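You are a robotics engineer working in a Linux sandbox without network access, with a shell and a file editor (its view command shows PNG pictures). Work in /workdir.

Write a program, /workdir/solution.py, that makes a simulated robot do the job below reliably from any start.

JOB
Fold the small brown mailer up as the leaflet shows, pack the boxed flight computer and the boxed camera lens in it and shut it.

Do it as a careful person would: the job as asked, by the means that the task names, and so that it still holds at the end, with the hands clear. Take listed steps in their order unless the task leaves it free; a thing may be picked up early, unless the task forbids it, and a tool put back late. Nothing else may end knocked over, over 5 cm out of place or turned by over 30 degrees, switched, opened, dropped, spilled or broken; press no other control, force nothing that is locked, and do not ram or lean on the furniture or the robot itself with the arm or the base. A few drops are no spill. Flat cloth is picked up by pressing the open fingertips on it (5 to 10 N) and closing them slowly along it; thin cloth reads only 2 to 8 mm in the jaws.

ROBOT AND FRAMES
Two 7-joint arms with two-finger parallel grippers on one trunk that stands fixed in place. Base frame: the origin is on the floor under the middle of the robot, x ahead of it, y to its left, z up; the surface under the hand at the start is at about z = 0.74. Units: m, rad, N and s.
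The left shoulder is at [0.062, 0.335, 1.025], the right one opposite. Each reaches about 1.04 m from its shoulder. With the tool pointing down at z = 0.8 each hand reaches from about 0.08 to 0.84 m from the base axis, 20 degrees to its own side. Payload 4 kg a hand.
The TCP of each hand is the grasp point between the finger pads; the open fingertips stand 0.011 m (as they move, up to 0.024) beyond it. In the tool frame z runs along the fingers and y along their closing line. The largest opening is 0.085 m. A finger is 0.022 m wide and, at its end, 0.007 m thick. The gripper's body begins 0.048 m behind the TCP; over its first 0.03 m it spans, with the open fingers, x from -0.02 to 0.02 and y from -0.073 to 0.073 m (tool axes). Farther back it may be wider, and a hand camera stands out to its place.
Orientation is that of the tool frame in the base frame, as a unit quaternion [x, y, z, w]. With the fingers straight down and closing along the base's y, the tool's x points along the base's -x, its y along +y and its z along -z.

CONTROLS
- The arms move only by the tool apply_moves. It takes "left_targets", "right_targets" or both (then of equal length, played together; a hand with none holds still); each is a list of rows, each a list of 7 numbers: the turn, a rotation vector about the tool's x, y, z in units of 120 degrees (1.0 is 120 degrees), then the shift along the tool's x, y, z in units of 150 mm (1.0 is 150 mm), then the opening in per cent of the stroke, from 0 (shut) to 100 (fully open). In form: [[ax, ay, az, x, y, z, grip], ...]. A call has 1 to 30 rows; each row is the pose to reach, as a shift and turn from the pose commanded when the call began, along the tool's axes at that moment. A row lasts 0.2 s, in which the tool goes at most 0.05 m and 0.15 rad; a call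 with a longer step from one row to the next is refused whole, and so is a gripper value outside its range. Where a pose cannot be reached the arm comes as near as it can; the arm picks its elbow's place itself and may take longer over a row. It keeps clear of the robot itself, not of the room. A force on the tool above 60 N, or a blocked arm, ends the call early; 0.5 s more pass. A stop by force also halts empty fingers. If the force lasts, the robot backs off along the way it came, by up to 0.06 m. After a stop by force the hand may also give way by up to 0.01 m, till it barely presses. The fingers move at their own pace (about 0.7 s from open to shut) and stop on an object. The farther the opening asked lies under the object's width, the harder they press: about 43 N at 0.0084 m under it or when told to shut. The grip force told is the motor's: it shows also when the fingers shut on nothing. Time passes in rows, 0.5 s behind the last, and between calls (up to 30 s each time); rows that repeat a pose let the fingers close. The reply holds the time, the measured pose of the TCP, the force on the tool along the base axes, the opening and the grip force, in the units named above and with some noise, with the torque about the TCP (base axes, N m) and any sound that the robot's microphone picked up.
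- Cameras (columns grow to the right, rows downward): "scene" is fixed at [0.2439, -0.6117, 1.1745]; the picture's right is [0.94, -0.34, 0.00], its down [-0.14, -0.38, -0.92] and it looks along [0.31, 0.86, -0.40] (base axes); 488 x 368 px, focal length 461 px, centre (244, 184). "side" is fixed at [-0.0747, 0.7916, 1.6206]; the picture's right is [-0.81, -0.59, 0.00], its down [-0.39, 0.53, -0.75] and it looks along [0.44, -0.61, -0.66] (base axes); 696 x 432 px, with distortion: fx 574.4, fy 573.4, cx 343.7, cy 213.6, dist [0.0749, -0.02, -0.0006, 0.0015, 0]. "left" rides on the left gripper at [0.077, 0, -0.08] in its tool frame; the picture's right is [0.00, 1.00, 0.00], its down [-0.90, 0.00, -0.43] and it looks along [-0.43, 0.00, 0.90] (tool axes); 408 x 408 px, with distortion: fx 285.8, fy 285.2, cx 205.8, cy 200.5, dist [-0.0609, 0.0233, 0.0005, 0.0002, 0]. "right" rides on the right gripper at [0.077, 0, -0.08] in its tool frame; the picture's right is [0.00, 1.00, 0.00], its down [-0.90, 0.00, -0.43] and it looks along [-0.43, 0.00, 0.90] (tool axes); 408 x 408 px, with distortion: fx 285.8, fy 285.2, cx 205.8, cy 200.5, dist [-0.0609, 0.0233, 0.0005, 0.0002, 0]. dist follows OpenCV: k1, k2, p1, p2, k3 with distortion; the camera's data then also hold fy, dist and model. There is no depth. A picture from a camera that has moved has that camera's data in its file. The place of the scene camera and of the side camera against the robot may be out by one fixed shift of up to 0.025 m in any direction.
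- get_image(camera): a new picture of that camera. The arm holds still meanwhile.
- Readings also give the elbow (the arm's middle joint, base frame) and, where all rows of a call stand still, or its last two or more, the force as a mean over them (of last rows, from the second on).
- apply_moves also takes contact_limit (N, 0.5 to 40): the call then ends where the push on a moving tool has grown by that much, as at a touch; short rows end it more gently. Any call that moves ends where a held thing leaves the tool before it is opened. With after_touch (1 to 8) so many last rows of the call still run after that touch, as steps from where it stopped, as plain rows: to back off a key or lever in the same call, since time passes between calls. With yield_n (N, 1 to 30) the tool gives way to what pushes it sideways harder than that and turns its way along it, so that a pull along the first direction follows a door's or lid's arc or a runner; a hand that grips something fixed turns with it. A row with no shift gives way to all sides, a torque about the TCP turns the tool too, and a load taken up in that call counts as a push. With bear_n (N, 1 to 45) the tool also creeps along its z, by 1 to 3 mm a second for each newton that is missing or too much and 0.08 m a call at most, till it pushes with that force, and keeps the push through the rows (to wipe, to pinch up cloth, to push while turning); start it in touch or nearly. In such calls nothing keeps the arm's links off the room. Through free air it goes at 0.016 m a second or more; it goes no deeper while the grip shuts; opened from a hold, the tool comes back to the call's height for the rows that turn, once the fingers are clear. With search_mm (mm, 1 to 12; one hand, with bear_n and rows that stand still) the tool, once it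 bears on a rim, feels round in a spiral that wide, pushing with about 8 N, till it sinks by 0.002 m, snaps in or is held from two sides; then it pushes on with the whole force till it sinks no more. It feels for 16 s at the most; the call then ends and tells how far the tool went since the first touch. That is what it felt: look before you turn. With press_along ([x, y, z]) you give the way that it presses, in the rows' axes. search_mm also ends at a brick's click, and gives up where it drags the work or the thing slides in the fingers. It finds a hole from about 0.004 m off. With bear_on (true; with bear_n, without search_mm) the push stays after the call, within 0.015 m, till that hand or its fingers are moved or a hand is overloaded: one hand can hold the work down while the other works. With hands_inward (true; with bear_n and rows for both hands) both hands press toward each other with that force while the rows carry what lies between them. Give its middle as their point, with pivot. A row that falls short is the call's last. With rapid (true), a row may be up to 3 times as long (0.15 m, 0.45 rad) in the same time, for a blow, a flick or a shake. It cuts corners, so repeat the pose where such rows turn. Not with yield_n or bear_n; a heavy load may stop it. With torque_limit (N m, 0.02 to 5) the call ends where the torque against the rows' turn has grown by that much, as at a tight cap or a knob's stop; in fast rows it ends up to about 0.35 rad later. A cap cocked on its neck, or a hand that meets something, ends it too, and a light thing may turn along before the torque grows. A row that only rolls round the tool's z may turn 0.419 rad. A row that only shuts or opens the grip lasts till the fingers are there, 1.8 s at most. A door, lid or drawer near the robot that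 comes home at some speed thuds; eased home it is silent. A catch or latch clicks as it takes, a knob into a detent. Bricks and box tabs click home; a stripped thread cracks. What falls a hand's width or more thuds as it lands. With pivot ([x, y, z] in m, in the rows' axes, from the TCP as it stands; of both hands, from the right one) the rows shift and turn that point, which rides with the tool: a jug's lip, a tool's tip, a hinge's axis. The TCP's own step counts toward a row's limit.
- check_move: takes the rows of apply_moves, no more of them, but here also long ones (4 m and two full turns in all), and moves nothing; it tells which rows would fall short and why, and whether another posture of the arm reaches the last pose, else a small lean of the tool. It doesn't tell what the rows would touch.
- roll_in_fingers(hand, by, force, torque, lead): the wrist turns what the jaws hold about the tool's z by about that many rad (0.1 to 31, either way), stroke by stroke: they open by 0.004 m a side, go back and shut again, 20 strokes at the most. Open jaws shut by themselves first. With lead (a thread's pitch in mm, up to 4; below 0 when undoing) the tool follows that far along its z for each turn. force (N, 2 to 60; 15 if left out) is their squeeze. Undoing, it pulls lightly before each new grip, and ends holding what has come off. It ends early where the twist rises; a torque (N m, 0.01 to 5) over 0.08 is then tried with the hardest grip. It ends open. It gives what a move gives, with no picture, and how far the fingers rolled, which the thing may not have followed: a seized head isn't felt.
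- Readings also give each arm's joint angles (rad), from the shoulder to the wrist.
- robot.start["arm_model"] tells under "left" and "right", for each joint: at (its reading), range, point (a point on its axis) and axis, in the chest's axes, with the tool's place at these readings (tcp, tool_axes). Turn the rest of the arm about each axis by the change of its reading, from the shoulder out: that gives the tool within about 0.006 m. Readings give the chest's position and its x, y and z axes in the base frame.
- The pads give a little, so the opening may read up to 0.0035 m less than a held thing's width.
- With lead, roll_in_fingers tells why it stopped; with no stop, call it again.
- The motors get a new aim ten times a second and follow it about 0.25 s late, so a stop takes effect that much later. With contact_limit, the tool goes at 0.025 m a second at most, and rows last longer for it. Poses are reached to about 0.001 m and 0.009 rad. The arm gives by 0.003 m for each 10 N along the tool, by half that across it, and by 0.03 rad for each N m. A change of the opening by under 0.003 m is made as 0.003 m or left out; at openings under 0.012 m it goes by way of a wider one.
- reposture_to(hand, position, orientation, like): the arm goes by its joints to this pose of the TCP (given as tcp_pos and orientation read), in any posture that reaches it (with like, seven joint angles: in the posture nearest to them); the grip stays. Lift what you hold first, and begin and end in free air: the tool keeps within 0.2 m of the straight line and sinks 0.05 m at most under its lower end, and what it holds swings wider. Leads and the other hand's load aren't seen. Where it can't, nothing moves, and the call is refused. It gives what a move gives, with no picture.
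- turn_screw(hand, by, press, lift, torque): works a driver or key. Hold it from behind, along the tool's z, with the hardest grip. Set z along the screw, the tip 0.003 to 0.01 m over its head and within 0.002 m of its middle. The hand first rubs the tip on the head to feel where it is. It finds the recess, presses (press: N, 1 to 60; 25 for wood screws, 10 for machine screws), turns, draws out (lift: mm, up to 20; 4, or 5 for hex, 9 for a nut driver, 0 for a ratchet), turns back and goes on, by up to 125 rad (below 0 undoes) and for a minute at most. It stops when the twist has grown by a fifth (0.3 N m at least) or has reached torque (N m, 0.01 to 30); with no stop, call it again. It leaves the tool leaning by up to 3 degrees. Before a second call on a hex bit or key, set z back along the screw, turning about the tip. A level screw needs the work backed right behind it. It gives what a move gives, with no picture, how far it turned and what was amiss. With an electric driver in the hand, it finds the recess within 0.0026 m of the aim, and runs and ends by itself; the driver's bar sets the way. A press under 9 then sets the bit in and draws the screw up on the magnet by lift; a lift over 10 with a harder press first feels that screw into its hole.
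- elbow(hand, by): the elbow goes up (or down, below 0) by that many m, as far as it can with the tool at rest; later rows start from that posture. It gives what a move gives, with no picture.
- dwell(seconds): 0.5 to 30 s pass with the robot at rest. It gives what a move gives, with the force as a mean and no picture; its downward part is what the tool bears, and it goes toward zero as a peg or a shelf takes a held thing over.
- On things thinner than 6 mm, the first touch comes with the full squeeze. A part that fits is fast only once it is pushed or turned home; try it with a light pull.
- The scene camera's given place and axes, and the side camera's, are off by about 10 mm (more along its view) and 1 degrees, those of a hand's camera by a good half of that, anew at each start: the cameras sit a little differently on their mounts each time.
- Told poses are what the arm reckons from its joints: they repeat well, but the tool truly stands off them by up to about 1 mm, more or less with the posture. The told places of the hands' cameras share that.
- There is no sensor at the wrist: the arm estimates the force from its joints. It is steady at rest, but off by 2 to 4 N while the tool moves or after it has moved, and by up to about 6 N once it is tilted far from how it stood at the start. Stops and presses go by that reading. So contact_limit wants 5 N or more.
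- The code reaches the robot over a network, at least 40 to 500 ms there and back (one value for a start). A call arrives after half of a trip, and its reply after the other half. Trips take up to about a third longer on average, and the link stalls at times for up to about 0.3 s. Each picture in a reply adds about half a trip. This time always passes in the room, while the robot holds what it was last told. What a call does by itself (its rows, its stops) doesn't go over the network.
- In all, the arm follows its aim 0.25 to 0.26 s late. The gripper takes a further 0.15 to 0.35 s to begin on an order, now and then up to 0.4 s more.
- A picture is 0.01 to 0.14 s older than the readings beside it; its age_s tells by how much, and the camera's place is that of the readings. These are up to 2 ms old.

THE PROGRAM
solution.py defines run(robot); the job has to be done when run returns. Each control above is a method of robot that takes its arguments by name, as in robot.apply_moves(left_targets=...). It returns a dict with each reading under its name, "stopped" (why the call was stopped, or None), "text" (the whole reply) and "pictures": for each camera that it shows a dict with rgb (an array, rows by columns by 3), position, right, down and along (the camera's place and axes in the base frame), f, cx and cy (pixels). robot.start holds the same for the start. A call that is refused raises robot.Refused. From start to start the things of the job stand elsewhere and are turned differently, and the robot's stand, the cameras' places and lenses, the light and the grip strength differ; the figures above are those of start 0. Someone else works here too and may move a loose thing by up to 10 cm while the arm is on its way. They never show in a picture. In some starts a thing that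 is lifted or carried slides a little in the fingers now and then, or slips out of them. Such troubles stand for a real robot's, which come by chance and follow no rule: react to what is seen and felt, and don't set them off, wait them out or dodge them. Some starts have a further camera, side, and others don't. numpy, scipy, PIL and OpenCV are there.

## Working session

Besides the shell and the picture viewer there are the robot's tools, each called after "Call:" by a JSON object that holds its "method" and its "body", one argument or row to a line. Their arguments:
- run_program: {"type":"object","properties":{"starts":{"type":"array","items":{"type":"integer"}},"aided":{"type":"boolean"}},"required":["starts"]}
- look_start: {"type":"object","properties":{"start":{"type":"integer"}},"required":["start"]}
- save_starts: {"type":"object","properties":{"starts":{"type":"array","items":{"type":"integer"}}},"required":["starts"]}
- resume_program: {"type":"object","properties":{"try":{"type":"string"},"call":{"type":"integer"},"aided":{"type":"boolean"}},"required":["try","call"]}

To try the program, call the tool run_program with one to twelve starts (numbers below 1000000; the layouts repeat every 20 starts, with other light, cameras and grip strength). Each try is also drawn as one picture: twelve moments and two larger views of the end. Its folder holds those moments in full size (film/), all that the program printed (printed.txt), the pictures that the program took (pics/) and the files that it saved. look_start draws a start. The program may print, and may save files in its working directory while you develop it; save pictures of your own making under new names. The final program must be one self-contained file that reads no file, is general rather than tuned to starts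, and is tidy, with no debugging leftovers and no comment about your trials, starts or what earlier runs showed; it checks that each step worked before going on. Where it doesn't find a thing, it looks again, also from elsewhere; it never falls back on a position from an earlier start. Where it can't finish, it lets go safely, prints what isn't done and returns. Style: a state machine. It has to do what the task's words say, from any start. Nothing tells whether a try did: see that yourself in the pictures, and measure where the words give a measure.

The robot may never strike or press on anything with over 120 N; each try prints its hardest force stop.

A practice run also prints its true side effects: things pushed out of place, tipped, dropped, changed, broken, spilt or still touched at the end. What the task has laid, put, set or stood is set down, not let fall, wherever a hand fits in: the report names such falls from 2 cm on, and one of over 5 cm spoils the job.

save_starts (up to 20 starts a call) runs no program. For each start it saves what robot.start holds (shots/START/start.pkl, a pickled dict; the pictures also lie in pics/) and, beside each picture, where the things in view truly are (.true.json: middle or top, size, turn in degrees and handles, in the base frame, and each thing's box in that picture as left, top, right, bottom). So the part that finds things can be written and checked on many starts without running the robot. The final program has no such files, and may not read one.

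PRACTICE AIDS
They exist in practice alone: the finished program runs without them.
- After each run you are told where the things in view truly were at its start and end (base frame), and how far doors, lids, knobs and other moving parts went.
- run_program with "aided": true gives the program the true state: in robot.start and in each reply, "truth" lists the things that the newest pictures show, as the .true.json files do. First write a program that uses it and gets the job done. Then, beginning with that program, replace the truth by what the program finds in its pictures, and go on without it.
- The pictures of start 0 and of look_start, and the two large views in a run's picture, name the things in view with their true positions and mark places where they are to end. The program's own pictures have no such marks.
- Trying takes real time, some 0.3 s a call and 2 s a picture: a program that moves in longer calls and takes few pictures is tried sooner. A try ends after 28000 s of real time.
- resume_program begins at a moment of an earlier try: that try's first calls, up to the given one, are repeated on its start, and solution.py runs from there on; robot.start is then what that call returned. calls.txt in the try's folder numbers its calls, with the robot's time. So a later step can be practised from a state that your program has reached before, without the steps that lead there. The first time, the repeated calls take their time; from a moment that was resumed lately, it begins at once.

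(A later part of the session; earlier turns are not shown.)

```bash
cd /workdir && cat src/c_vision.py
```

```text
# ---------------------------------------------------------------- seeing

def blank_panels():
    """The flat blank: for each panel its parent, a point and the direction of its hinge, and its outline."""
    def box(u0, u1, v0, v1):
        return [(u0, v0), (u1, v0), (u1, v1), (u0, v1)]
    tuck = [(210.1, 72), (239, 72), (256.7, 64.7), (264, 47)]
    ear = np.array([(54.4, 84.8), (54.4, 128.7), (58.4, 132.7), (92, 132.7), (106.5, 113), (109.5, 84.8)])
    wing = [(113.6, 77.2), (117.8, 90), (123, 99.3), (133, 110.6), (143.5, 118.8), (159, 126.5), (188, 126.5), (204, 77.2)]
    panels = {"floor": (None, (0, 0), (0, 0), box(-51.4, 51.4, -88.1, 88.1)),
              "front wall": ("floor", (-51.4, 0), (0, 1), box(-110.7, -51.4, -84.8, 84.8)),
              "back wall": ("floor", (51.4, 0), (0, -1), box(51.4, 110.6, -84.8, 84.8)),
              "lid": ("back wall", (110.6, 0), (0, -1), box(110.6, 210.1, -77.2, 77.2)),
              "tuck": ("lid", (210.1, 0), (0, -1), tuck + [(u, -v) for u, v in tuck[::-1]])}
    for side, name in HAND.items():
        for part, parent, outline in (("front ear", "front wall", ear * (-1, 1)), ("back ear", "back wall", ear), ("wing", "lid", wing),
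                                      ("outer wall", "floor", box(-52.9, 52.9, 88.1, 147.3)),
                                      ("wall top", f"{name} outer wall", box(-50, 50, 147.3, 154)),
                                      ("inner wall", f"{name} wall top", [(-49, 154), (49, 154), (46.4, 211.3), (-46.4, 211.3)])):
            outline = np.array(outline) * (1, side)
            panels[f"{name} {part}"] = (parent, outline[0], (side, 0), outline)
    return panels


class Blank:
    """The mailer as hinged panels, with points strung along their edges."""

    def __init__(self):
        panels = blank_panels()
        self.names = list(panels)
        self.parents = [self.names.index(parent or "floor") for parent, *_ in panels.values()]
        self.pivots = [np.array([*pivot, 1.5]) for _, pivot, _, _ in panels.values()]
        self.hinges = [np.array([*axis, 0.0]) for _, _, axis, _ in panels.values()]
        self.borders, edges = [], []
        for panel, (*_, outline) in enumerate(panels.values()):
            corners = np.array(outline, float)
            ends = np.roll(corners, -1, 0)
            outward = turned(90, ends - corners) / np.linalg.norm(ends - corners, axis=1)[:, None]
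            outward *= np.sign(outward[0] @ (corners[0] - corners.mean(0)))
            self.borders.append((outward, (outward * corners).sum(1)))
            edges += [(panel, *edge) for edge in zip(corners, ends, outward)]
        rows, pieces = [], 0
        for panel, start, end, out in edges:
            length = np.linalg.norm(end - start)
            count, cuts = int(np.ceil(length / 4)), int(np.ceil(length / 28))
            for t in (np.arange(count) + 0.5) / count:
                point = start + (end - start) * t
                beyond = [other for other in range(len(panels)) if self.inside(other, point + 0.5 * out)]
                if length > 8 and (not beyond or beyond[0] == self.parents[panel]):
                    rows += [(panel, pieces + int(t * cuts), bool(beyond), face, *point, 1.5 + 1.5 * face, *out, 0) for face in (1, -1)]
            pieces += cuts
        rows = np.array(rows)
        self.panel, self.piece, self.on_hinge, self.face = rows[:, :4].astype(int).T
        self.points, self.outward = rows[:, 4:7], rows[:, 7:]

    def inside(self, panel, points):
        outward, limit = self.borders[panel]
        return (points[..., :2] @ outward.T <= limit).all(-1)

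    def frames(self, state):
        """Turn and shift of each panel; a state is x, y, yaw and the angles of the hinges."""
        turns, shifts = [rotation([0, 0, state[2]])], [np.array([*state[:2], 0])]
        for parent, pivot, hinge, angle in zip(self.parents[1:], self.pivots[1:], self.hinges[1:], state[3:]):
            turns.append(turns[parent] @ rotation(hinge * angle))
            shifts.append(shifts[parent] + (turns[parent] - turns[-1]) @ pivot)
        return np.array(turns), np.array(shifts)

    def placed(self, state):
        turns, shifts = self.frames(state)
        return np.einsum("nij,nj->ni", turns[self.panel], self.points) + shifts[self.panel]

    def edges(self, state, eye):
        """The edge points that can be seen from eye: their numbers, places and directions."""
        turns, shifts = self.frames(state)
        points, turn = self.placed(state), turns[self.panel]
        up, out, sight = turn[:, :, 2], np.einsum("nij,nj->ni", turn, self.outward), eye - points
        seen = ((up * sight).sum(1) * self.face > 0) | ((out * sight).sum(1) > 0)
        seen &= (self.on_hinge == 0) | (abs(state[2 + self.panel]) > 25)
        for panel, (turn, shift) in enumerate(zip(turns, shifts)):
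            start, way = (points - shift) @ turn, sight @ turn
            t = (1.5 - start[:, 2]) / (way[:, 2] + 1e-9)
            seen &= ~((t > 0.002) & (t < 1) & (self.panel != panel) & self.inside(panel, start + way * t[:, None]))
        return np.flatnonzero(seen), points[seen], np.cross(up, out)[seen]


class View:
    """A picture without distortion, its camera, and the edges in it."""

    def __init__(self, picture, mount):
        self.mount = mount
        self.picture = picture  # dev
        self.lens = np.array([[picture["f"], 0, picture["cx"]], [0, picture.get("fy", picture["f"]), picture["cy"]], [0, 0, 1]])
        self.told_eye = 1000 * np.array(picture["position"]) - (0, 0, TABLE_Z - EDGE_SHADOW)
        self.told_axes = np.array([picture["right"], picture["down"], picture["along"]])
        rgb = np.array(picture["rgb"], np.float32)
        if picture.get("dist") is not None:
            rgb = cv2.undistort(rgb, self.lens, np.array(picture["dist"]))
        self.rgb = cv2.GaussianBlur(rgb, (0, 0), 0.8)
        level = np.log(self.rgb + 12)
        lit, warmth = self.rgb[..., 0] >= min(60, self.rgb[..., 0].max()), level[..., 0] - level[..., 2]
        wood = np.median(level[lit & (warmth >= np.median(warmth[lit]))], axis=0)
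        red, green, blue = (level - wood).transpose(2, 0, 1)
        self.coloured = {"red": (red - green > 0.2) & (red + blue - 2 * green > 0.36) & (red > -1.3), "blue": blue - red > 0.7}
        self.brown = (self.rgb[..., 0] > 30) & (red - blue > -0.22) & ~self.coloured["red"]
        self.white = (red - blue < -0.22) & (red > -0.35)
        dark = cv2.morphologyEx(np.uint8((self.rgb[..., 0] < 55) & ~self.brown), cv2.MORPH_OPEN, np.ones((4, 4), np.uint8))
        foreign = dark | self.coloured["red"] | self.coloured["blue"]
        self.usable = np.float32(grown(self.brown, 3) & ~grown(foreign, 3))
        self.usable[:3] = self.usable[-3:] = self.usable[:, :3] = self.usable[:, -3:] = 0
        slope = (cv2.Scharr(level, -1, 1, 0) + 1j * cv2.Scharr(level, -1, 0, 1)) / 32
        doubled = (slope ** 2).mean(2)
        doubled /= abs(doubled) + EDGE_CONTRAST ** 2
        self.field = np.dstack([doubled.real, doubled.imag, np.ones_like(red)]).astype(np.float32) * self.usable[..., None]
        self.blurred = {}

    def pose(self, mount=None):
        """The camera's place and axes, with the error of its mount (shift and turn) taken out."""
        mount = self.mount if mount is None else mount
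        return self.told_eye + mount[:3] @ self.told_axes, rotation(mount[3:]) @ self.told_axes

    def project(self, points, mount=None):
        eye, axes = self.pose(mount)
        pixels = (points - eye) @ (self.lens @ axes).T
        return pixels[..., :2] / np.maximum(pixels[..., 2:], 10)

    def on_level(self, pixels, z):
        eye, axes = self.pose()
        rays = np.c_[pixels, np.ones(len(pixels))] @ np.linalg.inv(self.lens @ axes).T
        return eye + rays * (z - eye[2]) / rays[:, 2:]

    def line(self, points, along):
        """Pixels and unit normals of edge points, and the pixels per mm along the edge."""
        pixels = self.project(points)
        step = self.project(points + along) - pixels
        scale = np.linalg.norm(step, axis=-1) + 1e-6
        return pixels, step[..., ::-1] * (1, -1) / scale[..., None], scale

    def support(self, pixels, normals, blur):
        """How plainly an edge runs through each pixel, square to its normal, and whether that pixel counts."""
        if blur not in self.blurred:
            self.blurred[blur] = cv2.GaussianBlur(self.field, (0, 0), blur)
        where = np.float32(np.clip(pixels, -9, 9999)).reshape(-1, pixels.shape[-2], 2)
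        values = cv2.remap(self.blurred[blur], where, None, cv2.INTER_LINEAR).reshape(*pixels.shape[:-1], 3)
        nx, ny = normals[..., 0], normals[..., 1]
        return values[..., 0] * (nx * nx - ny * ny) + values[..., 1] * 2 * nx * ny, values[..., 2]


class Mailer:
    """Where the mailer stands and how far each hinge is bent, kept up by fitting its edges to pictures."""

    def __init__(self):
        self.blank = Blank()
        self.state = np.zeros(2 + len(self.blank.names))
        self.locked = np.zeros(len(self.state), bool)

    @property
    def place(self):
        return self.state[:3].copy()

    def index(self, hinge):
        return 2 + self.blank.names.index(hinge)

    def __getitem__(self, hinge):
        return self.state[self.index(hinge)]

    def __setitem__(self, hinge, angle):
        self.state[self.index(hinge)] = angle

    def latch(self, side):
        """Notes that a side wall has clicked home, which fixes it, the ears in it and their walls."""
        parts = ("outer wall", "wall top", "inner wall", "front ear", "back ear")
        for hinge in ("front wall", "back wall", *[f"{HAND[side]} {part}" for part in parts]):
            self[hinge], self.locked[self.index(hinge)] = 90, True

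    def latched(self, side):
        return self.locked[self.index(f"{HAND[side]} inner wall")]

    def evidence(self, state, views):
        """Length of visible edge that the pictures bear out, and the whole; edges that fall together count once."""
        found = whole = 0
        for view in views:
            _, points, along = self.blank.edges(state, view.pose()[0])
            if len(points):
                pixels, normals, scale = view.line(points, along)
                support, counts = view.support(pixels, normals, 1.0)
                crowding = np.exp(-cdist(pixels, pixels, "sqeuclidean") / 10) @ scale
                length = scale / np.maximum(crowding, 1)
                found, whole = found + support @ length, whole + counts @ length
        return found, whole

    def score(self, state, views):
        found, whole = self.evidence(state, views)
        return found - 0.15 * whole

    def quality(self, views):
        found, whole = self.evidence(self.state, views)
        return found / (whole + 20)

    def best_places(self, places, views, blur, count):
        """Of many places (x, y, yaw) the ones that fit best, leaving out near neighbours."""
        scores = np.zeros(len(places))
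        for view in views:
            _, points, along = self.blank.edges(self.state, view.pose()[0])
            pick = slice(None, None, max(1, len(points) // 130))
            points, along = points[pick] - (*self.state[:2], 0), along[pick]
            for yaw in np.unique(places[:, 2]):
                rows, turn = np.flatnonzero(places[:, 2] == yaw), rotation([0, 0, yaw - self.state[2]]).T
                pixels, normals, scale = view.line(points @ turn + places[rows, None] * (1, 1, 0), along @ turn)
                scores[rows] += (view.support(pixels, normals, blur)[0] * np.minimum(scale, 1)).sum(1) * pick.step
        best = []
        for _ in range(count):
            best.append(places[scores.argmax()])
            scores[np.linalg.norm((places - best[-1]) * (1, 1, 2.5), axis=1) < 22] = -np.inf
        return best

    def search(self, views, spans, count=3, spread=1.0):
        """Looks for the mailer within spans of its last place."""
        candidates = [self.state]
        for place in self.best_places(grid(self.place, spans, (9, 9, 4)), views, 3.5, count):
            place = self.best_places(grid(place, (9, 9, 4), (3, 3, 1)), views, 2.0, 1)[0]
            candidates.append(np.r_[place[:2], wrap(place[2]), self.state[3:]])
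        self.state = max((self.fitted(state, views, spread) for state in candidates), key=lambda state: self.score(state, views))

    def find_angle(self, hinge, views, low, high):
        trials = np.tile(self.state, (int((high - low) / 2) + 1, 1))
        trials[:, self.index(hinge)] = np.linspace(low, high, len(trials))
        self.state = max([self.state, *trials], key=lambda state: self.score(state, views))

    def track(self, views, hinges):
        """Follows the mailer to its new place; hinges are the ones that were worked on, each with the angle it should have."""
        hinges = {hinge: angle for hinge, angle in hinges.items() if not self.locked[self.index(hinge)]}
        before = {hinge: self[hinge] for hinge in hinges}
        for hinge, angle in hinges.items():
            self[hinge] = angle
        self.search(views, (110, 110, 32))
        for _ in range(2 if hinges else 0):
            for hinge, angle in hinges.items():
                self.find_angle(hinge, views, min(before[hinge], angle) - 14, max(before[hinge], angle) + 14)
            self.state = self.fitted(self.state, views)

    def swing_onto(self, view):
        """Corrects the aim of a camera that is far off, so that its picture shows the mailer where it is."""
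        _, points, along = self.blank.edges(self.state, view.pose()[0])
        pixels, normals, _ = view.line(points[::4], along[::4])
        shifts = grid((0, 0), (60, 60), (2, 2))
        right, down = shifts[view.support(pixels + shifts[:, None], normals, 3.0)[0].sum(1).argmax()]
        view.mount[3:5] += np.degrees(np.array([-down, right]) / view.lens[0, 0])

    def fitted(self, state, views, spread=1.0, mounts=()):
        """The state drawn to the edges in the pictures; the camera mounts that are given are corrected too."""
        size = len(state)
        bent = np.r_[True, True, True, abs(state[3:]) > 1] & ~self.locked
        free = np.r_[np.flatnonzero(bent), size + np.arange(6 * len(mounts))].astype(int)
        doubt = np.r_[30, 30, 10, np.full(size - 3, 2.0), np.tile([8, 8, 8, 1, 1, 1], len(mounts))][free]
        expected = np.r_[state, np.zeros(6 * len(mounts))]
        values = np.concatenate([state, *mounts])
        for reach in np.array([5, 3.5, 2.5, 1.5, 1.5]) * (spread, spread, 1, 1, 1):
            nudges = values + 0.05 * np.eye(len(values))[free]
            nudged = [self.blank.placed(nudge[:size]) for nudge in nudges]
            slopes, gaps, weights = [np.zeros((0, len(free)))], [[]], [[]]
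            for view in views:
                numbers, points, along = self.blank.edges(values[:size], view.pose()[0])
                if not len(numbers):
                    continue
                pixels, normals, scale = view.line(points, along)
                offsets = np.arange(-2 * reach, 2 * reach + 0.1, 0.25)
                support, counts = view.support(pixels + offsets[:, None, None] * normals, normals, 0.9)
                member = (np.unique(self.blank.piece[numbers])[:, None] == self.blank.piece[numbers]) * counts.min(0) * np.minimum(scale, 1)
                amount = member.sum(1) + 1e-6
                member /= amount[:, None]
                profile = member @ support.T
                peak = (profile * np.exp(-0.5 * (offsets / (1.5 * reach)) ** 2)).argmax(1)
                own = [k for k, mount in enumerate(mounts) if mount is view.mount]
                moves = [view.project(places[numbers], nudge[size + 6 * own[0]:][:6] if own else None) - pixels
                         for nudge, places in zip(nudges, nudged)]
                slopes.append(member @ (np.array(moves) * normals).sum(2).T / 0.05)
                gaps.append(offsets[peak])
                weights.append(np.clip(profile[np.arange(len(peak)), peak] - 0.1, 0, 1) * np.minimum(amount / 5, 1) * 2)
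            slopes, gaps, weights = map(np.concatenate, (slopes, gaps, weights))
            step = np.zeros(len(free))
            for softness in (2 * reach, reach, 0.6 * reach):
                trust = weights / (1 + ((slopes @ step - gaps) / softness) ** 2) ** 2
                step = np.linalg.solve(slopes.T * trust @ slopes + np.diag(doubt ** -2),
                                       slopes.T @ (trust * gaps) + (expected - values)[free] / doubt ** 2)
            values[free] += step
            for k, mount in enumerate(mounts):
                mount[:] = values[size + 6 * k:][:6]
        return values[:size]


class Part:
    """One of the two boxed parts, known by its colour and size; its berth in the mailer is the half away from its hand."""

    def __init__(self, name, colour, length, width, side):
        self.name, self.colour, self.length, self.width, self.side = name, colour, length, width, side
        self.radius = np.hypot(length, width) / 2
        self.berth = np.array([4, side * (width / 2 - 60)])
        self.place = None
        self.in_hand = None
        self.packed = False

    def corners(self, place):
        rim = place[:2] + turned(place[2], np.array([(1, 1), (1, -1), (-1, -1), (-1, 1)]) * (self.length / 2, self.width / 2))
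        return np.array([(x, y, z + EDGE_SHADOW) for x, y in rim for z in (0, PART_HEIGHT)])

    def patches(self, view):
        """The pixels of each patch of this part's colour."""
        mask = view.coloured[self.colour]
        count, labels = cv2.connectedComponents(np.uint8(grown(mask, 5)))
        patches = [np.argwhere(mask & (labels == label))[:, ::-1] for label in range(1, count)]
        return [patch for patch in patches if len(patch) > 40]

    def sightings(self, view):
        """Places at which the part, lying flat, has the outline of a patch; each with its pixels per mm."""
        directions = np.array([turned(angle, (1, 0)) for angle in range(0, 360, 10)]).T
        for patch in self.patches(view):
            x, y, _ = view.on_level(patch.mean(0)[None], PART_HEIGHT / 2)[0]
            cut_off = patch.min() < 3 or (patch.max(0) > np.array(view.brown.shape[::-1]) - 4).any()
            if cut_off or not (150 < x < 800 and abs(y) < 650):
                continue
            extent = (patch @ directions).max(0)

            def misfit(place):
                gaps = (view.project(self.corners(place)) @ directions).max(0) - extent - 1.5
                return gaps - 0.6 * gaps.mean()
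            fit = min((least_squares(misfit, (x, y, yaw), max_nfev=15) for yaw in (0, 45, 90, 135)), key=lambda fit: fit.cost)
            scale = view.lens[0, 0] / np.linalg.norm(view.pose()[0] - (x, y, 0))
            if np.sqrt(np.mean(fit.fun ** 2)) < 0.8 + scale:
                yield scale, fit.x

    def find(self, views):
        """Takes the place from the closest view that shows the whole part, and tells whether there is one."""
        seen = [sighting for view in views for sighting in self.sightings(view)]
        if seen:
            self.place = max(seen, key=lambda sighting: sighting[0])[1]
        return bool(seen)

    def shows_at(self, corners, view):
        """Whether the hand's camera sees the near end of the part where those corners put it."""
        patch = max(self.patches(view), key=len, default=None)
        return patch is not None and abs(patch[:, 1].min() - view.project(corners)[:, 1].min()) < 24

    def spot_in(self, mailer, view):
        """The u and v at which the part is seen on the floor of the folded mailer, or None."""
        for patch in self.patches(view):
            spread = turned(-mailer.place[2], view.on_level(patch, PART_HEIGHT + 4)[:, :2] - mailer.place[:2])
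            covered = len(patch) * (np.linalg.norm(view.pose()[0] - (*mailer.place[:2], 0)) / view.lens[0, 0]) ** 2
            if (abs(spread) < (60, 88)).all(1).mean() > 0.8 and covered > 0.2 * self.length * self.width:
                return np.percentile(spread, (2, 98), axis=0).mean(0)
        return None


def leaflet_foot(views):
    """The x of the leaflet's lower edge, or None."""
    xs, feet = np.arange(540, 950, 3.0), []
    points = np.array([[(x, y, 0) for y in range(-120, 121, 8)] for x in xs])
    for view in views:
        share = cv2.remap(np.float32(view.white), np.float32(view.project(points)), None, cv2.INTER_NEAREST).mean(1)
        feet += list(xs[share > 0.35][:1])
    return float(np.median(feet)) if len(feet) > 1 else None
```

```bash
cd /workdir && sed -n 1,340p src/d_skills.py
```

```text
# ---------------------------------------------------------------- looking and holding

class Workplace:
    """The robot at the table: what it knows of the things there, and how it looks at and holds them."""

    def __init__(self, robot):
        self.robot, self.hands, self.mailer = robot, Hands(robot), Mailer()
        self.parts = [Part("boxed flight computer", "blue", 72, 52, LEFT), Part("boxed camera lens", "red", 56, 46, RIGHT)]
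        self.mounts = {camera: np.zeros(6) for camera in ("left", "right", "scene")}
        self.foot = None
        self.holding = dict.fromkeys(HAND)

    def view(self, camera):
        return View(self.robot.get_image(camera=camera)["pictures"][camera], self.mounts[camera])

    def watch(self, side, tip=PARK, bearing=None, target=None):
        """Takes the hand to where its camera overlooks the mailer or another target; tip and bearing are told for the left."""
        target = self.mailer.place[:2] if target is None else target
        bearing = self.hands.key[side][3] if bearing is None else side * bearing
        self.hands.approach(side, [watching(side, np.multiply(tip, (1, side, 1)), bearing, (*target, 20))], slack=1.2)

    def views_from_round_about(self, target):
        views = []
        for side, camera in HAND.items():
            for tip, bearing in ((PARK, -180), ((380, 120, 260), -180), ((460, 120, 260), 0), (PARK, 0)):
                self.watch(side, tip, bearing, target)
                views.append(self.view(camera))
        return views

    def survey(self):
        """Finds the flat blank, the parts and the leaflet; the blank also serves to calibrate the cameras."""
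        mailer, mounts = self.mailer, list(self.mounts.values())
        mailer.state[:3] = *WORK_AREA, 0
        for mount in mounts:
            mount[:] = 0
        for side in HAND:
            self.watch(side)
        views = self.views_from_round_about(WORK_AREA)
        mailer.search([views[0], views[-1]], (180, 270, 180), count=6, spread=1.5)
        for spread in (2, 1):
            mailer.state = mailer.fitted(mailer.state, views, spread, mounts[:2])
        views.append(self.view("scene"))
        mailer.swing_onto(views[-1])
        for spread in (2, 1):
            mailer.state = mailer.fitted(mailer.state, views, spread, mounts)
        self.seen('survey', views)  # dev
        if min(mailer.quality([view]) for view in views) < 0.3:
            raise StepFailed("the pictures do not agree on the blank's place")
        self.foot = leaflet_foot(views)
        if self.foot is None:
            raise StepFailed("the leaflet was not found")
        for part in self.parts:
            if not part.find(views):
                self.search_for(part)

    def search_for(self, part):
        for side, x, y in ((part.side, 430, 310), (part.side, 400, 140), (-part.side, 400, 140), (-part.side, 430, 310)):
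            self.watch(side, (x, y, 300), -180, (x + 40, side * y))
            found = part.find([self.view(HAND[side])])
            self.watch(side)
            if found:
                return
        raise StepFailed(f"the {part.name} was not found")

    def look(self, hinges=None, views=None):
        """Brings the places of the mailer and the parts up to date, and the angles of the given hinges."""
        views = views or [self.view(camera) for camera in self.mounts]
        self.mailer.track(views, hinges or {})
        for part in self.parts:
            if not part.packed:
                part.find(views)
        self.seen('look', views, hinges)  # dev
        if self.mailer.quality(views) < 0.2:
            raise StepFailed("the mailer is not plainly in sight")

    def has_moved(self):
        before = self.mailer.place
        self.look()
        return np.linalg.norm(wrap(self.mailer.place - before) * (1, 1, 2)) > 7

    def confirm_place(self):
        """Makes sure, before the first touch, that the mailer still stands where the hand was sent."""
        if self.has_moved():
            raise StepFailed("the mailer has moved")

    def key(self, side, u, v, z, bearing=0, lean=(0, 0), opening=0, at=(0, 0)):
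        """A key given in the mailer's frame; at is the chosen fingertip point of the upright hand, in u and v."""
        x, y, yaw = self.mailer.place
        bearing, at_u, at_v = side * bearing, at[0], side * at[1]
        return np.array([*(x, y) + turned(yaw, [u, side * v]), z, bearing + yaw, *turned(yaw, [lean[0], side * lean[1]]),
                         opening, at_u * cos(bearing) + at_v * sin(bearing), at_u * sin(bearing) - at_v * cos(bearing)])

    def way(self, side, u, v, z):
        """A direction given in the mailer's frame."""
        return np.array([*turned(self.mailer.place[2], [u, side * v]), z])

    def touch_down(self, side):
        if not self.hands.touch(side, (0, 0, -25)):
            raise StepFailed(f"the {HAND[side]} hand felt nothing under it")

    def press_down(self, side, u, v, z=3, **pose):
        """Holds the mailer to the table with a fingertip."""
        key = self.key(side, u, v, z, **pose)
        self.hands.approach(side, [moved(key, (0, 0, 10)), key])
        if not any(self.holding.values()):
            self.confirm_place()
        self.touch_down(side)
        self.holding[side] = "floor"
        self.hands.bear(side, 38, (0, 0, -1), stay=True)

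    def press_on_wall(self, side):
        """Holds the mailer by the top of a finished side wall, from outside."""
        self.press_down(side, 0, 86, 62, bearing=-180, lean=(0, 55), at=(0, 6.5))

    def astride_wall(self, side, opening):
        return self.key(side, 0, 84.7, 36, bearing=-180, lean=(-38, 0), opening=opening)

    def grip_side_wall(self, side):
        """Holds the mailer by a finished side wall."""
        hands, grip = self.hands, self.astride_wall(side, 32)
        hands.approach(side, [moved(grip, self.way(side, -35, 0, 50)), grip])
        if not any(self.holding.values()):
            self.confirm_place()
        self.holding[side] = "wall"
        hands.move(side, grip, step=12)
        hands.set_opening(side, 0)
        if not 3 < hands.opening(side) < 15:
            raise StepFailed("the side wall is not between the fingers")

    def let_go(self, side):
        """Takes the hand off what it holds or touches, and up to where it watches."""
        hands = self.hands
        if self.holding[side] == "wall":
            hands.set_opening(side, 26)
            hands.shift(side, (0, 0, 12))
            hands.settle(side)
            clear = moved(hands.key[side], self.way(side, -50, 0, 65))
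            hands.move(side, clear, np.array([*clear[:3] + (0, 0, 30), clear[3], *clear[4:6] / 2, *clear[6:]]), step=15)
        elif self.holding[side]:
            lifted = moved(hands.key[side], (0, 0, 20))
            hands.move(side, lifted, moved(lifted, -70 * tool_pose(lifted)[1][:, 2]), step=15)
        self.holding[side] = None
        hands.settle(side)
        self.watch(side)


# ---------------------------------------------------------------- moving things

class Packer(Workplace):
    """Slides the blank to where both arms can work on it, and carries the parts."""

    def stations(self):
        """The x for the mailer while it lies flat, and once its lid is raised."""
        return np.clip(self.foot - 308, 335, 425), np.clip(self.foot - 195, 450, 462)

    def align(self, station):
        """Brings the mailer to x = station in front of the robot, with its lid pointing away."""
        for _ in range(20):
            x, y, yaw = self.mailer.place
            self.clear_the_way(station)
            if abs(x - station) < 8 and abs(y) < 15 and abs(yaw) < 4:
                for side in HAND:
                    self.let_go(side)
                return
            turn = np.clip(-yaw, -35, 35) if x < station + 18 else 0
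            self.slide(np.array([station - x, -y]), turn)
        raise StepFailed("the blank does not follow the fingers")

    def slide(self, shift, turn):
        """One stroke toward a shift and turn of the blank, under a fingertip of each hand; it lags behind them."""
        hands, origin, yaw = self.hands, self.mailer.place[:2], self.mailer.place[2]
        pairs = np.array(SLIDING_POINTS if self.mailer["back wall"] < 10 else SLIDING_POINTS[:1])
        pairs = np.r_[pairs, pairs[:, ::-1]]
        across = turned(yaw + turn / 2, pairs[:, 0] - pairs[:, 1])
        left, right = turned(yaw, pairs[(across[:, 1] / np.linalg.norm(across, axis=1)).argmax()])
        middle, half = (left + right) / 2, (left - right) / 2
        shift = shift + turned(turn, middle) - middle
        travel = max(np.linalg.norm(shift + side * (turned(turn, half) - half)) for side in HAND)
        portion = min(1, 115 / travel)
        shares = portion * np.pad(np.linspace(-0.15, 1.2, 12), 2, "edge")

        def finger(side, share, z):
            tip = origin + middle + share * shift + turned(share * turn, side * half)
            return np.array([*tip, z, (share - 0.5) * turn, 0, 0, 0, 0, 0])
        for side in HAND:
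            hands.approach(side, [finger(side, shares[0], 13), finger(side, shares[-1], 3)], slack=0.8)
        self.holding = dict.fromkeys(HAND, "floor")
        if self.has_moved():
            return
        for side in HAND:
            self.touch_down(side)
        hands.call({side: [finger(side, share, hands.key[side][2]) for share in shares] for side in HAND}, bear_n=12)
        for side in HAND:
            hands.settle(side)
        hands.call({side: [moved(hands.key[side], (0, 0, z)) for z in (10, 40, 70)] for side in HAND})
        self.mailer.state[:3] = *origin + middle + portion * shift - turned(portion * turn, middle), yaw + portion * turn
        self.look()

    def keep_station(self):
        """Brings back a partly folded mailer that has strayed from where the arms work best on it."""
        mailer, station = self.mailer, self.stations()[1]
        if np.linalg.norm((mailer.place - (station + 6, 0, 0)) * (1, 0.8, 3)) < 25 or mailer["lid"] > 20:
            return
        for side in HAND:
            self.let_go(side)
        if mailer.latched(LEFT):
            side = RIGHT if mailer.latched(RIGHT) and mailer.place[1] > 0 else LEFT
            self.grip_side_wall(side)
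            mailer.state[:3] = station, 0, 0
            self.hands.move(side, self.astride_wall(side, 0), step=5)
            self.let_go(side)
            self.look()
        elif mailer["left inner wall"] < 10:
            self.align(station)

    def clear_the_way(self, x):
        """Moves aside the parts that the blank would sweep on its way to x and beyond, or the hands folding it."""
        start, last = self.mailer.place, self.stations()[1]
        outline = self.mailer.blank.points[::6, :2]
        busy = [start[:2] + (np.array([x, 0]) - start[:2]) * share + turned(yaw, outline)
                for share in np.linspace(0, 1, 5) for yaw in np.linspace(start[2], 0, 12)]
        busy += [outline + (along, 0) for along in np.linspace(x, last, 4)]
        busy += [grid((last, 0), (25, 335), (25, 33)), grid((x + 165, 180), (20, 20), (20, 20))]
        busy = np.concatenate(busy)
        for part in self.parts:
            spots = np.r_[[part.place[:2]], grid((self.foot - 250, 360 * part.side), (140, 80), (20, 10))]
            room = np.array([np.linalg.norm(busy - spot, axis=1).min() for spot in spots]) - part.radius
            if room[0] < 8:
                detour = np.linalg.norm(spots - spots[0], axis=1) + 10 * np.maximum(0, 30 - room)
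                detour[(spots[:, 0] < 330) | (spots[:, 0] > 600)] = np.inf
                spot = spots[detour.argmin()]
                for side in HAND:
                    self.let_go(side)
                self.pick(part, lambda grip: [np.array([*spot, *grip[2:]])])
                self.set_down(part, spot)

    def pick(self, part, then):
        """Grips a part across its width, after a last look from just above it; then gives the keys that follow a grip."""
        hands, side = self.hands, part.side

        def grasp(about, z, opening=STROKE):
            x, y, yaw = part.place
            bearing = about + wrap(yaw - about, 180)
            return np.array([x, y, z, bearing, *turned(bearing, (15, 0)), opening, 0, 0])

        def route(about):
            return [grasp(about, 85), grasp(about, 9.5), *then(grasp(about, 9.5, part.width - 6))]
        for _ in range(3):
            hover, *rest = min(map(route, (-140 * side, 40 * side)), key=lambda keys: max(1, hands.arm[side].postures(keys)[1][0]))
            hands.approach(side, [hover, *rest])
            if not part.find([self.view(HAND[side])]):
                self.search_for(part)
            elif np.linalg.norm(grasp(hover[3], 85)[:4] - hover[:4]) < 20:
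                break
        else:
            raise StepFailed(f"the {part.name} does not stay in its place")
        self.seen('pick', [], part)  # dev
        hands.move(side, grasp(hover[3], 32, part.width + 24), step=20)
        if hands.touch(side, (0, 0, -22.5), 10):
            raise StepFailed(f"a finger came down on the {part.name}")
        hands.set_opening(side, part.width + 12)
        hands.set_opening(side, part.width - 6)
        self.holding[side], hands.carrying = part, True
        tcp, axes = hands.pose(side)
        part.in_hand = (part.corners(part.place) + (0, 0, TABLE_Z) - 1000 * tcp) @ axes
        self.check_seat(part)

    def check_grip(self, part):
        self.log('grip', part.side)  # dev
        if not -4 < self.hands.opening(part.side) - part.width < 3:
            raise StepFailed(f"the {part.name} is not in the fingers")

    def check_seat(self, part):
        self.check_grip(part)
        tcp, axes = self.hands.pose(part.side)
        if not part.shows_at(1000 * tcp - (0, 0, TABLE_Z) + part.in_hand @ axes.T, self.view(HAND[part.side])):
            raise StepFailed(f"the {part.name} sits askew in the fingers")

    def release(self, part, direction):
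        """Lowers a part along the direction until it rests, and draws the opened hand back."""
        hands, side = self.hands, part.side
        self.check_grip(part)
        hands.touch(side, 22 * direction, 6)
        self.log('down', side)  # dev
        self.holding[side], hands.carrying = None, False
        hands.set_opening(side, part.width + 7)
        hands.shift(side, -95 * direction, step=20)

    def set_down(self, part, spot):
        hands, side = self.hands, part.side
        here = hands.key[side]
        over_box = self.mailer.latched(RIGHT) and np.linalg.norm(here[:2] - spot) > 20
        height = 110 if over_box else 22
        way = [(*here[:2], height), (here[0], spot[1], height), (*spot, height), (*spot, 22)]
        hands.move(side, *[np.array([*point, *here[3:]]) for point in way], step=20)
        self.release(part, np.array([0, 0, -1.0]))
        part.place[:2] = spot
        self.watch(side)
        self.look()

    def seen_in_mailer(self, part):
        """Looks into the mailer from above, with either camera; gives the part's u and v, or None."""
        x, y, _ = self.mailer.place
        for side in (part.side, -part.side):
            self.watch(side, (x - 20, 50 + side * y, 260), -180)
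            spot = part.spot_in(self.mailer, self.view(HAND[side]))
            self.log(f'spot {spot if spot is None else spot.round()}')  # dev
            self.watch(side)
            if spot is not None:
                return spot
        return None

    def stowed(self, part):
        """Tells whether the part lies in the mailer, and sees to it that it is out of the way of the lid's flaps."""
        for _ in range(ATTEMPTS):
            spot = self.seen_in_mailer(part)
            part.packed = spot is not None
            if not part.packed or (abs(spot - part.berth) < (7, 9)).all():
                break
            self.draw_to_berth(part, spot)
        return part.packed

    def draw_to_berth(self, part, spot):
        """Draws a part over the mailer's floor under a fingertip."""
        hands, side = self.hands, part.side
        self.press_on_wall(-side)
        above = self.key(side, *np.clip(spot * (1, side), (-25, -52), (10, 52)), 72, bearing=-180, lean=(-15, 0))
        hands.approach(side, [above, moved(above, (0, 0, -55))])
        if hands.touch(side, (0, 0, -62)):
            here = hands.key[side]
            there = moved(here, self.way(side, *(part.berth - spot) * (1, side), 0))
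            hands.bear(side, 8, (0, 0, -1), [here, here, *subdivided(here, [there], 5), there, there])
            self.log('drawn', side)  # dev
        self.watch(side)
        self.let_go(-side)
        self.look()

    def pack(self, part):
        """Lays a part in its berth, with the hand leaning away from the side wall there."""
        hands, side = self.hands, part.side
```

```bash
cd /workdir && sed -n 341,650p src/d_skills.py; cat src/e_job.py
```

```text
        def down():
            flat = self.key(side, *part.berth * (1, side), 9.5, bearing=-180, lean=(-15, 0))
            axes = rotation(self.way(side, -16 * side, 0, 0)) @ tool_pose(flat)[1]
            return key_of(side, flat[:3] + (0, 0, 3 + part.width / 2 * sin(16)), axes, part.width - 6)

        def back(distance):
            return moved(down(), -distance * tool_pose(down())[1][:, 2])

        def carry(grip):
            over = back(95)
            beside = self.key(side, 0, 290, over[2])[:3]
            return [raised(grip, over[2]), np.array([*beside, *grip[3:]]), np.array([*beside, *over[3:]]), over]
        self.pick(part, lambda grip: [*carry(grip), down()])
        hands.move(side, *carry(hands.key[side]), step=20)
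        self.look()
        self.check_seat(part)
        hands.move(side, back(95), back(12), step=20)
        self.release(part, tool_pose(down())[1][:, 2])
        if not self.stowed(part):
            raise StepFailed(f"the {part.name} is not seen in the mailer")


# ---------------------------------------------------------------- folding
#
# A crease springs back to about 0.6 of the angle at which it was held, so each one is taken far past square.

class Folder(Packer):
    """The folds, one method to each."""

    def crank(self, side, hinge, start, inward, radius, then):
        """Lifts a flat flap by the friction of a pad on its edge, until it stays half raised; the pad ends beside that edge."""
        hands = self.hands

        def arc(a, r=radius):
            return inward * (radius - r * cos(a)) + (0, 0, r * sin(a))
        beside = moved(start, arc(35, radius + 10))
        if self.mailer[hinge] > HALF_RAISED:
            hands.approach(side, [beside, *then])
            return
        for _ in range(ATTEMPTS):
            hands.approach(side, [moved(start, -6 * inward + (0, 0, 12)), start, *then])
            self.touch_down(side)
            hands.shift(side, 4 * inward + (0, 0, 0.3))
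            hands.bear(side, 12, inward)
            self.log('push', side)  # dev
            for a in range(0, 75, 15):
                rows = [moved(hands.key[side], arc(b) - arc(a)) for b in np.linspace(a, a + 15, 11)[1:]]
                hands.bear(side, 12, inward * cos(a + 7) - (0, 0, sin(a + 7)), rows)
                if np.linalg.norm(hands.key[side][:3] - rows[-1][:3]) > 9:
                    # The edge has slid up the pad, which can now push the flap on from behind.
                    self.log(f'slid{a}', side)  # dev
                    hands.move(side, *[moved(start, arc(b, 0.88 * radius)) for b in (70, 85, 102)], step=4)
                    break
            self.log(f'crank{a}', side)  # dev
            hands.move(side, moved(start, arc(55, radius + 4)), beside, step=6)
            hands.settle(side)
            self.look({hinge: 42})
            if self.mailer[hinge] > HALF_RAISED:
                return
        raise StepFailed(f"the {hinge} stays flat")

    @staticmethod
    def catch_path(length):
        """Distances from the hinge and heights by which an upright finger rights a half-raised flap.

        It first rises faster than the flap's edge does, so that friction lifts the edge."""
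        return length * np.array([(1.02, 0.08), (0.92, 0.08), (0.76, 0.42), (0.56, 0.66), (0.28, 0.76), (0.03, 0.76)])

    def raise_lid(self):
        """Pinches the tuck and swings the lid up by it, so that the lid stays clear of the table and the leaflet."""
        hands, side = self.hands, RIGHT

        def far_pad(out, z, opening=STROKE, lean=4):
            return self.key(side, 210.1 + out, 0, z, bearing=90, lean=(lean, 0), opening=opening, at=(opening / 2, 0))

        def pinch(angle, lean, opening=0):
            return self.key(side, 51.4 + 159.5 * cos(angle) - 26 * sin(lean), 0, 1.5 + 159.5 * sin(angle) + 26 * cos(lean),
                            bearing=90, lean=(-lean, 0), opening=opening)

        def arc():
            return [pinch(a, np.interp(a, [0, 60], [15, 22])) for a in range(0, 111, 5)]
        self.align(self.stations()[0])
        self.press_down(-side, 165, 40, bearing=90, lean=(0, 38), at=(0, 11))
        self.crank(side, "tuck", far_pad(53.9, 0), self.way(side, -1, 0, 0), 53.9, arc())
        hands.move(side, *[far_pad(*point) for point in self.catch_path(53.9)], step=4)
        hands.move(side, far_pad(1.5, 27, 50, 0), far_pad(1.5, 27, 8, 0), step=3)
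        hands.move(side, pinch(0, 0, 8))
        self.holding[side] = "flap"
        hands.set_opening(side, 0)
        self.log('pinched', side)  # dev
        self.let_go(-side)
        self.press_down(-side, -40, 78, bearing=-180, lean=(18, 42), at=(11, 6.5))
        hands.move(side, *arc(), step=8)
        self.log('rise', side)  # dev
        hands.move(side, *arc()[:11:-1], pinch(56, 20), step=15)
        hands.set_opening(side, 40)
        self.holding[side] = None
        hands.shift(side, self.way(side, -15, 0, 45))
        hands.clear_z = OVER_LID
        self.let_go(-side)
        self.let_go(side)

    def fold_front_wall(self):
        hands, side = self.hands, RIGHT

        def near_pad(out, z, v=-22, opening=STROKE):
            return self.key(side, -51.4 - out, v, z, bearing=90, lean=(-4, 0), opening=opening, at=(-opening / 2, 0))

        def behind(angle, radius=46):
            return near_pad(radius * cos(angle) + 1.5 * sin(angle), 1.5 + radius * sin(angle) - 1.5 * cos(angle), 24, 32)

        def sweep():
            return [behind(a) for a in np.linspace(94, 161, 12)]
        self.align(self.stations()[1])
        self.press_down(-side, 32, 58, bearing=90, lean=(0, 35), at=(0, 11))
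        self.crank(side, "front wall", near_pad(59.3, 0), self.way(side, 1, 0, 0), 59.3, sweep())
        catch = [near_pad(*point, 24) for point in self.catch_path(59.3)]
        hands.move(side, near_pad(66, 35, 24), moved(catch[0], self.way(side, -3, 0, 0)))
        hands.move(side, *catch, step=4)
        hands.move(side, *[near_pad(1.8, 45, 24, opening) for opening in range(80, 31, -4)])
        hands.move(side, *sweep(), step=4)
        hands.wait(SET_TIME)
        self.log('over', side)  # dev
        hands.move(side, *sweep()[::-3], behind(75, 54), behind(75, 80), step=10)
        self.let_go(side)
        self.let_go(-side)

    def fold_back_wall(self):
        """Pushes the lid up from behind and over, then presses the back wall down toward the floor."""
        hands, side = self.hands, RIGHT
        self.press_down(-side, -15, 128, bearing=90, lean=(0, 40), at=(0, 11))

        def finger(angle, radius, below=0):
            return self.key(side, 51.4 + radius * cos(angle) + 1.5 * sin(angle), -40,
                            radius * sin(angle) - 1.5 * cos(angle) + 1.5 - below, lean=(0, 20), at=(-11, 0))
        rise = [finger(a, 160, np.interp(a, [43, 85], [26, 14])) for a in np.linspace(min(self.mailer["back wall"], 80), 88, 10)]
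        over = [finger(a, 145) for a in range(95, 131, 5)]
        press = [finger(a, 48) for a in range(130, 163, 4)]
        hands.approach(side, [moved(rise[0], self.way(side, 22, 0, 0)), *rise, *over, *press])
        hands.move(side, *rise, *over, *press, step=8)
        hands.wait(SET_TIME)
        self.log('over', side)  # dev
        hands.move(side, *press[::-2], *over[::-2], *rise[:3:-2], finger(55, 175), step=15)
        self.let_go(side)
        self.let_go(-side)

    def steady_for(self, side):
        """Has the other hand hold the mailer while the given side is folded."""
        if self.holding[-side]:
            return
        if side == LEFT:
            self.press_down(RIGHT, -5, 55, bearing=-180, lean=(-15, 25), at=(-11, 6.5))
        else:
            self.grip_side_wall(LEFT)

    def fold_ears(self, side):
        """Sweeps round the ears of the back and front walls, low down where the walls are stiff."""
        hands = self.hands
        self.steady_for(side)
        for end, ear in ((1, "back ear"), (-1, "front ear")):
            def finger(angle, radius=35, z=12):
                clear = 11 * abs(cos(angle)) + 4.6 * abs(sin(angle)) + 1.5
                return self.key(side, end * (53.5 - radius * sin(angle) + clear * cos(angle)),
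                                84.8 + radius * cos(angle) + clear * sin(angle), z, bearing=-180,
                                lean=(np.interp(angle, [20, 90], [4, -12]) if end > 0 else 0, 45))
            if self.mailer[f"{HAND[side]} {ear}"] > 75:
                continue
            sweep = [finger(a) for a in np.linspace(-30, 153, 24)]
            sweep[0] = moved(sweep[0], self.way(side, 22 * end, 0, 0))
            hands.approach(side, [moved(sweep[0], self.way(side, 0, 38, 0)), *sweep])
            hands.move(side, *sweep, step=8)
            hands.wait(SET_TIME)
            self.log('ear', side)  # dev
            hands.move(side, *sweep[:12:-2], finger(60, 40), finger(35, 50, 20), step=15)
        self.watch(side)

    def roll_side_wall(self, side):
        """Rolls the double wall up and over the ears between the two fingers."""
        hands = self.hands
        self.steady_for(side)

        def inner_pad(v, z, lean, opening=0):
            return self.key(side, 0, v, z, bearing=-180, lean=(np.interp(z + 2 * (100 - v), [0, 60], [0, -12]), lean),
                            opening=opening, at=(0, -opening / 2))

        def at_fold(angle, lean, opening=0):
            corner = (88.1, 1.5) + turned(angle, (np.interp(angle, [0, 30], [78, 74]), np.interp(angle, [0, 30], [12, 10])))
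            return inner_pad(*corner + turned(-lean, (6.5, 0)), lean, opening)
        edge = self.key(side, 0, 213.1, 0, bearing=-180, lean=(0, 4), opening=STROKE, at=(0, STROKE / 2))
        catch = [inner_pad(220, 12, 49), inner_pad(190, 10, 49)]
        rise = [at_fold(a, np.interp(a, [32, 72], [49, 27])) for a in range(0, 73, 8)]
        spread = [at_fold(72, 27, opening) for opening in range(12, 46, 3)]
        over = [inner_pad(*pose) for pose in ((103, 73, 46, 45), (86, 75, 46, 45), (70, 73, 45, 45), (58, 68, 32, 42),
                                              (54, 62, 22, 42), (56, 50, 8, 37), (62, 38, 0, 30))]
        over += [self.key(side, u, v, z, bearing=-180, lean=(lean, 0), opening=opening)
                 for u, v, z, lean, opening in ((18, 81, 33, -28, 22), (32, 84.5, 26, -42, 14))]
        self.crank(side, f"{HAND[side]} inner wall", edge, self.way(side, 0, -1, 0), 59.1, [*catch, *rise, *over])
        hands.shift(side, self.way(side, 0, 10, 45))
        hands.move(side, moved(catch[0], (0, 0, 45)), catch[0])
        hands.move(side, *catch, *rise, step=6)
        self.log('rise', side)  # dev
        hands.move(side, *spread)
        hands.clicks = 0
        hands.move(side, *over, step=3)
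        self.log('in', side)  # dev
        self.holding[side] = "wall"
        self.seat_side_wall(side)
        self.let_go(-side)
        if side == RIGHT:
            self.let_go(side)

    def seat_side_wall(self, side):
        """Leans on the rolled wall with the palm and squeezes it until its tab clicks home; the hand stays on it."""
        hands = self.hands
        hands.set_opening(side, 0)
        hands.wait(2)
        self.log('shut', side)  # dev
        hands.set_opening(side, 16)
        hands.touch(side, (0, 0, -14), 8)
        hands.bear(side, 15, (0, 0, -1))
        for force in (20, 28, 32, 36, 40):
            hands.set_opening(side, 26)
            hands.bear(side, force, (0, 0, -1))
            hands.set_opening(side, 0)
            self.log(f'shut{force}', side)  # dev
            if hands.clicks:
                hands.bear(side, 25, (0, 0, -1), stay=True)
                self.mailer.latch(side)
                return
        raise StepFailed("the side wall did not click home")

    def fold_wing(self, side):
        """Sweeps round a wing of the upright lid."""
        hands = self.hands
        self.grip_side_wall(-side)

        def finger(angle, radius=38):
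            clear = 11 * abs(cos(angle)) + 4.2 * abs(sin(angle)) + 1.5
            return self.key(side, 52.5 - radius * sin(angle) + clear * cos(angle), 77.2 + radius * cos(angle) + clear * sin(angle),
                            97, bearing=-180, lean=(np.interp(angle, [20, 90], [4, -12]), 48))
        sweep = [finger(a) for a in np.linspace(-10, 166, 24)]
        sweep[0] = moved(sweep[0], self.way(side, 12, 0, 0))
        hands.approach(side, [moved(sweep[0], self.way(side, 0, 45, 0)), *sweep])
        hands.move(side, *sweep, step=8)
        hands.wait(SET_TIME)
        self.log('wing', side)  # dev
        hands.move(side, *sweep[:13:-2], finger(70, 40), finger(50, 70), step=15)
        self.watch(side)
        if side == LEFT:
            self.let_go(-side)

    def crease_tuck(self):
        """Bends the tuck of the upright lid forward, with the fingertip on its edge."""
        hands, side = self.hands, RIGHT
        self.steady_for(side)

        def finger(angle):
            edge = 11 if angle > 105 else 0
            u, z = (53, 159.5) + turned(angle, (1, 53 - edge))
            return self.key(side, u, 0, z, bearing=-180, lean=(-15, 0), at=(edge, 0))
        sweep = [finger(a) for a in np.linspace(self.mailer["tuck"], 121, 19)]
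        hands.approach(side, [moved(sweep[0], (0, 0, 15)), *sweep])
        hands.move(side, *sweep, step=8)
        self.log('tuck', side)  # dev
        hands.move(side, *sweep[:2:-2], moved(finger(45), (0, 0, 25)), step=12)
        self.let_go(side)
        self.let_go(-side)

    def shut_lid(self):
        """Takes lid and tuck between the fingertips like a wedge, swings them down until the tuck is in, and presses it home."""
        hands, side = self.hands, RIGHT
        hinge, edge, start = np.array([52.5, 60.7]), np.array([0.0, 99.5]), np.clip(self.mailer["lid"], 0, 54)
        if start > 20:
            self.press_on_wall(-side)

        def near_pad(bend, opening, angle):
            u, z = hinge + turned(angle, edge + turned(bend, (1.5, 31)))
            return self.key(side, u, 0, z, bearing=90, lean=(18 - angle, 0), opening=opening, at=(-opening / 2, 0))

        def far_pad(angle, opening, lean):
            u, z = hinge + turned(angle, (1.5, 76))
            return self.key(side, u, 0, z, bearing=90, lean=(lean, 0), opening=opening, at=(opening / 2, 0))
        bend = [near_pad(b, 39, start) for b in range(45, 121, 5)]
        swing = [near_pad(120, 31, a) for a in np.arange(64, start - 1, -2)[::-1]]
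        leave = [far_pad(np.interp(w, [31, 46], [64, 68]), w, np.interp(w, [31, 46], [-46, -22])) for w in range(34, 47, 3)]
        press = [far_pad(a, 46, np.interp(a, [68, 88], [-22, 10])) for a in range(70, 89, 2)]
        hands.approach(side, [moved(bend[0], (0, 0, 15)), *bend, *swing, *press])
        self.confirm_place()
        hands.move(side, *bend, step=3)
        hands.move(side, near_pad(120, 35, start), swing[0], swing[0])
        self.log('wedge', side)  # dev
        hands.move(side, *swing, step=6)
        self.log('swung', side)  # dev
        hands.move(side, *leave, *press, step=6)
        hands.wait(SET_TIME)
        self.log('pressed', side)  # dev
        hands.shift(side, (0, 0, 50), step=12)
        hands.move(side, self.key(side, -38, 0, 115, bearing=90))
        hands.touch(side, (0, 0, -60), 8)
        hands.bear(side, 15, (0, 0, -1))
        hands.wait(SET_TIME)
        self.log('home', side)  # dev
        hands.shift(side, (0, 0, 60), step=12)
        self.let_go(side)
        self.let_go(-side)


# ---------------------------------------------------------------- the job

class State(Enum):
    """The steps of the job in their order, and the ways out of it."""

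    SURVEY = "find the mailer and the parts"
    RAISE_LID = "raise the lid off the table"
    FRONT_WALL = "fold up the front wall"
    BACK_WALL = "fold up the back wall"
    LEFT_EARS = "turn in the left ears"
    LEFT_WALL = "roll over the left wall"
    RIGHT_EARS = "turn in the right ears"
    RIGHT_WALL = "roll over the right wall"
    PACK_COMPUTER = "pack the flight computer"
    PACK_LENS = "pack the camera lens"
    LEFT_WING = "turn in the lid's left wing"
    RIGHT_WING = "turn in the lid's right wing"
    TUCK = "crease the tuck"
    SHUT = "shut the lid"
    DONE = "done"
    RECOVER = "let go and look again"
    GIVE_UP = "give up"


class Job(Folder):
    """The state machine: each step is carried out, checked in the pictures, and tried again after a failure."""

    def __init__(self, robot):
        super().__init__(robot)
        square, (computer, lens) = (77, 90), self.parts

        def splayed(ear, angle):
            return {f"{name} {ear}": (-90, angle) for name in HAND.values()}

        def turned_in(name):
            return {"front wall": (75, 87), "back wall": (75, 87), f"{name} back ear": square, f"{name} front ear": square}
        # For each step: what does it, and for each hinge that it bends the least angle that will do and the usual one.
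        self.steps = {
            State.SURVEY: (self.survey, {}),
            State.RAISE_LID: (self.raise_lid, {"back wall": (28, 46), "tuck": (15, 32)}),
            State.FRONT_WALL: (self.fold_front_wall, {"front wall": square, **splayed("front ear", -33)}),
            State.BACK_WALL: (self.fold_back_wall, {"back wall": square, **splayed("back ear", -19)}),
            State.LEFT_EARS: (lambda: self.fold_ears(LEFT), turned_in("left")),
            State.LEFT_WALL: (lambda: self.roll_side_wall(LEFT), {"left outer wall": square}),
            State.RIGHT_EARS: (lambda: self.fold_ears(RIGHT), turned_in("right")),
            State.RIGHT_WALL: (lambda: self.roll_side_wall(RIGHT), {"right outer wall": square}),
            State.PACK_COMPUTER: (lambda: self.pack(computer), {}),
            State.PACK_LENS: (lambda: self.pack(lens), {}),
            State.LEFT_WING: (lambda: self.fold_wing(LEFT), {"left wing": (80, 95)}),
            State.RIGHT_WING: (lambda: self.fold_wing(RIGHT), {"right wing": (80, 95)}),
            State.TUCK: (self.crease_tuck, {"tuck": (48, 64)}),
            State.SHUT: (self.shut_lid, {"lid": (86, 91)}),
        }
        self.step, self.failures = State.SURVEY, 0

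    def run(self):
        state = self.step
        while state is not State.DONE:
            try:
                state = {State.RECOVER: self.recover, State.GIVE_UP: self.give_up}.get(state, self.carry_out)()
            except (StepFailed, self.robot.Refused) as trouble:
                print(f"Could not {state.value}: {trouble}.")
                self.log('failed')  # dev
                self.failures += 1
                state = State.RECOVER if self.failures < ATTEMPTS else State.GIVE_UP

    def carry_out(self):
        self.stage()  # dev
        if self.mailer["front wall"] > 70:
            self.keep_station()
        self.steps[self.step][0]()
        for hinge in self.hinges_amiss():
            raise StepFailed(f"the {hinge} stands at {self.mailer[hinge]:.0f} degrees")
        return self.advance()

    def hinges_amiss(self, views=None):
        """Looks, and names the hinges that the present step has not bent far enough."""
        goal = self.steps[self.step][1]
        self.look({hinge: usual for hinge, (_, usual) in goal.items()}, views)
        return [hinge for hinge, (least, _) in goal.items() if self.mailer[hinge] < least]

    def advance(self):
        order = list(State)
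        self.step, self.failures = order[order.index(self.step) + 1], 0
        if self.step is State.DONE:
            print("The mailer is folded, packed and shut.")
        return self.step

    def clear_hands(self):
        """Sets down what a hand carries, opens one that grips the mailer, and takes both away."""
        hands = self.hands
        for side in sorted(HAND, key=lambda side: self.holding[side] is not None):
            held = self.holding[side]
            hands.reckon_anew(side)
            hands.carrying = False
            if isinstance(held, Part) and abs(hands.opening(side) - held.width) < 4:
                hands.key[side][6] = held.width - 6
                self.set_down(held, held.place[:2].copy())
                continue
            if held == "flap":
                hands.set_opening(side, 40)
            if held != "wall" and hands.key[side][2] < hands.clear_z:
                self.holding[side] = "floor"
            self.let_go(side)

    def recover(self):
        self.clear_hands()
        if self.step is State.SURVEY:
            return self.step
        done = not self.hinges_amiss(self.views_from_round_about(self.mailer.place[:2]))
        if self.step in (State.LEFT_WALL, State.RIGHT_WALL):
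            done = self.mailer.latched(LEFT if self.step is State.LEFT_WALL else RIGHT)
        elif self.step in (State.PACK_COMPUTER, State.PACK_LENS):
            done = self.stowed(self.parts[self.step is State.PACK_LENS])
        return self.advance() if done else self.step

    def give_up(self):
        try:
            self.clear_hands()
        except (StepFailed, self.robot.Refused) as trouble:
            print(f"Could not take the hands away: {trouble}.")
        order = list(self.steps)
        print("Not done: " + ", ".join(step.value for step in order[order.index(self.step):]) + ".")
        return State.DONE


def run(robot):
    Job(robot).run()
```

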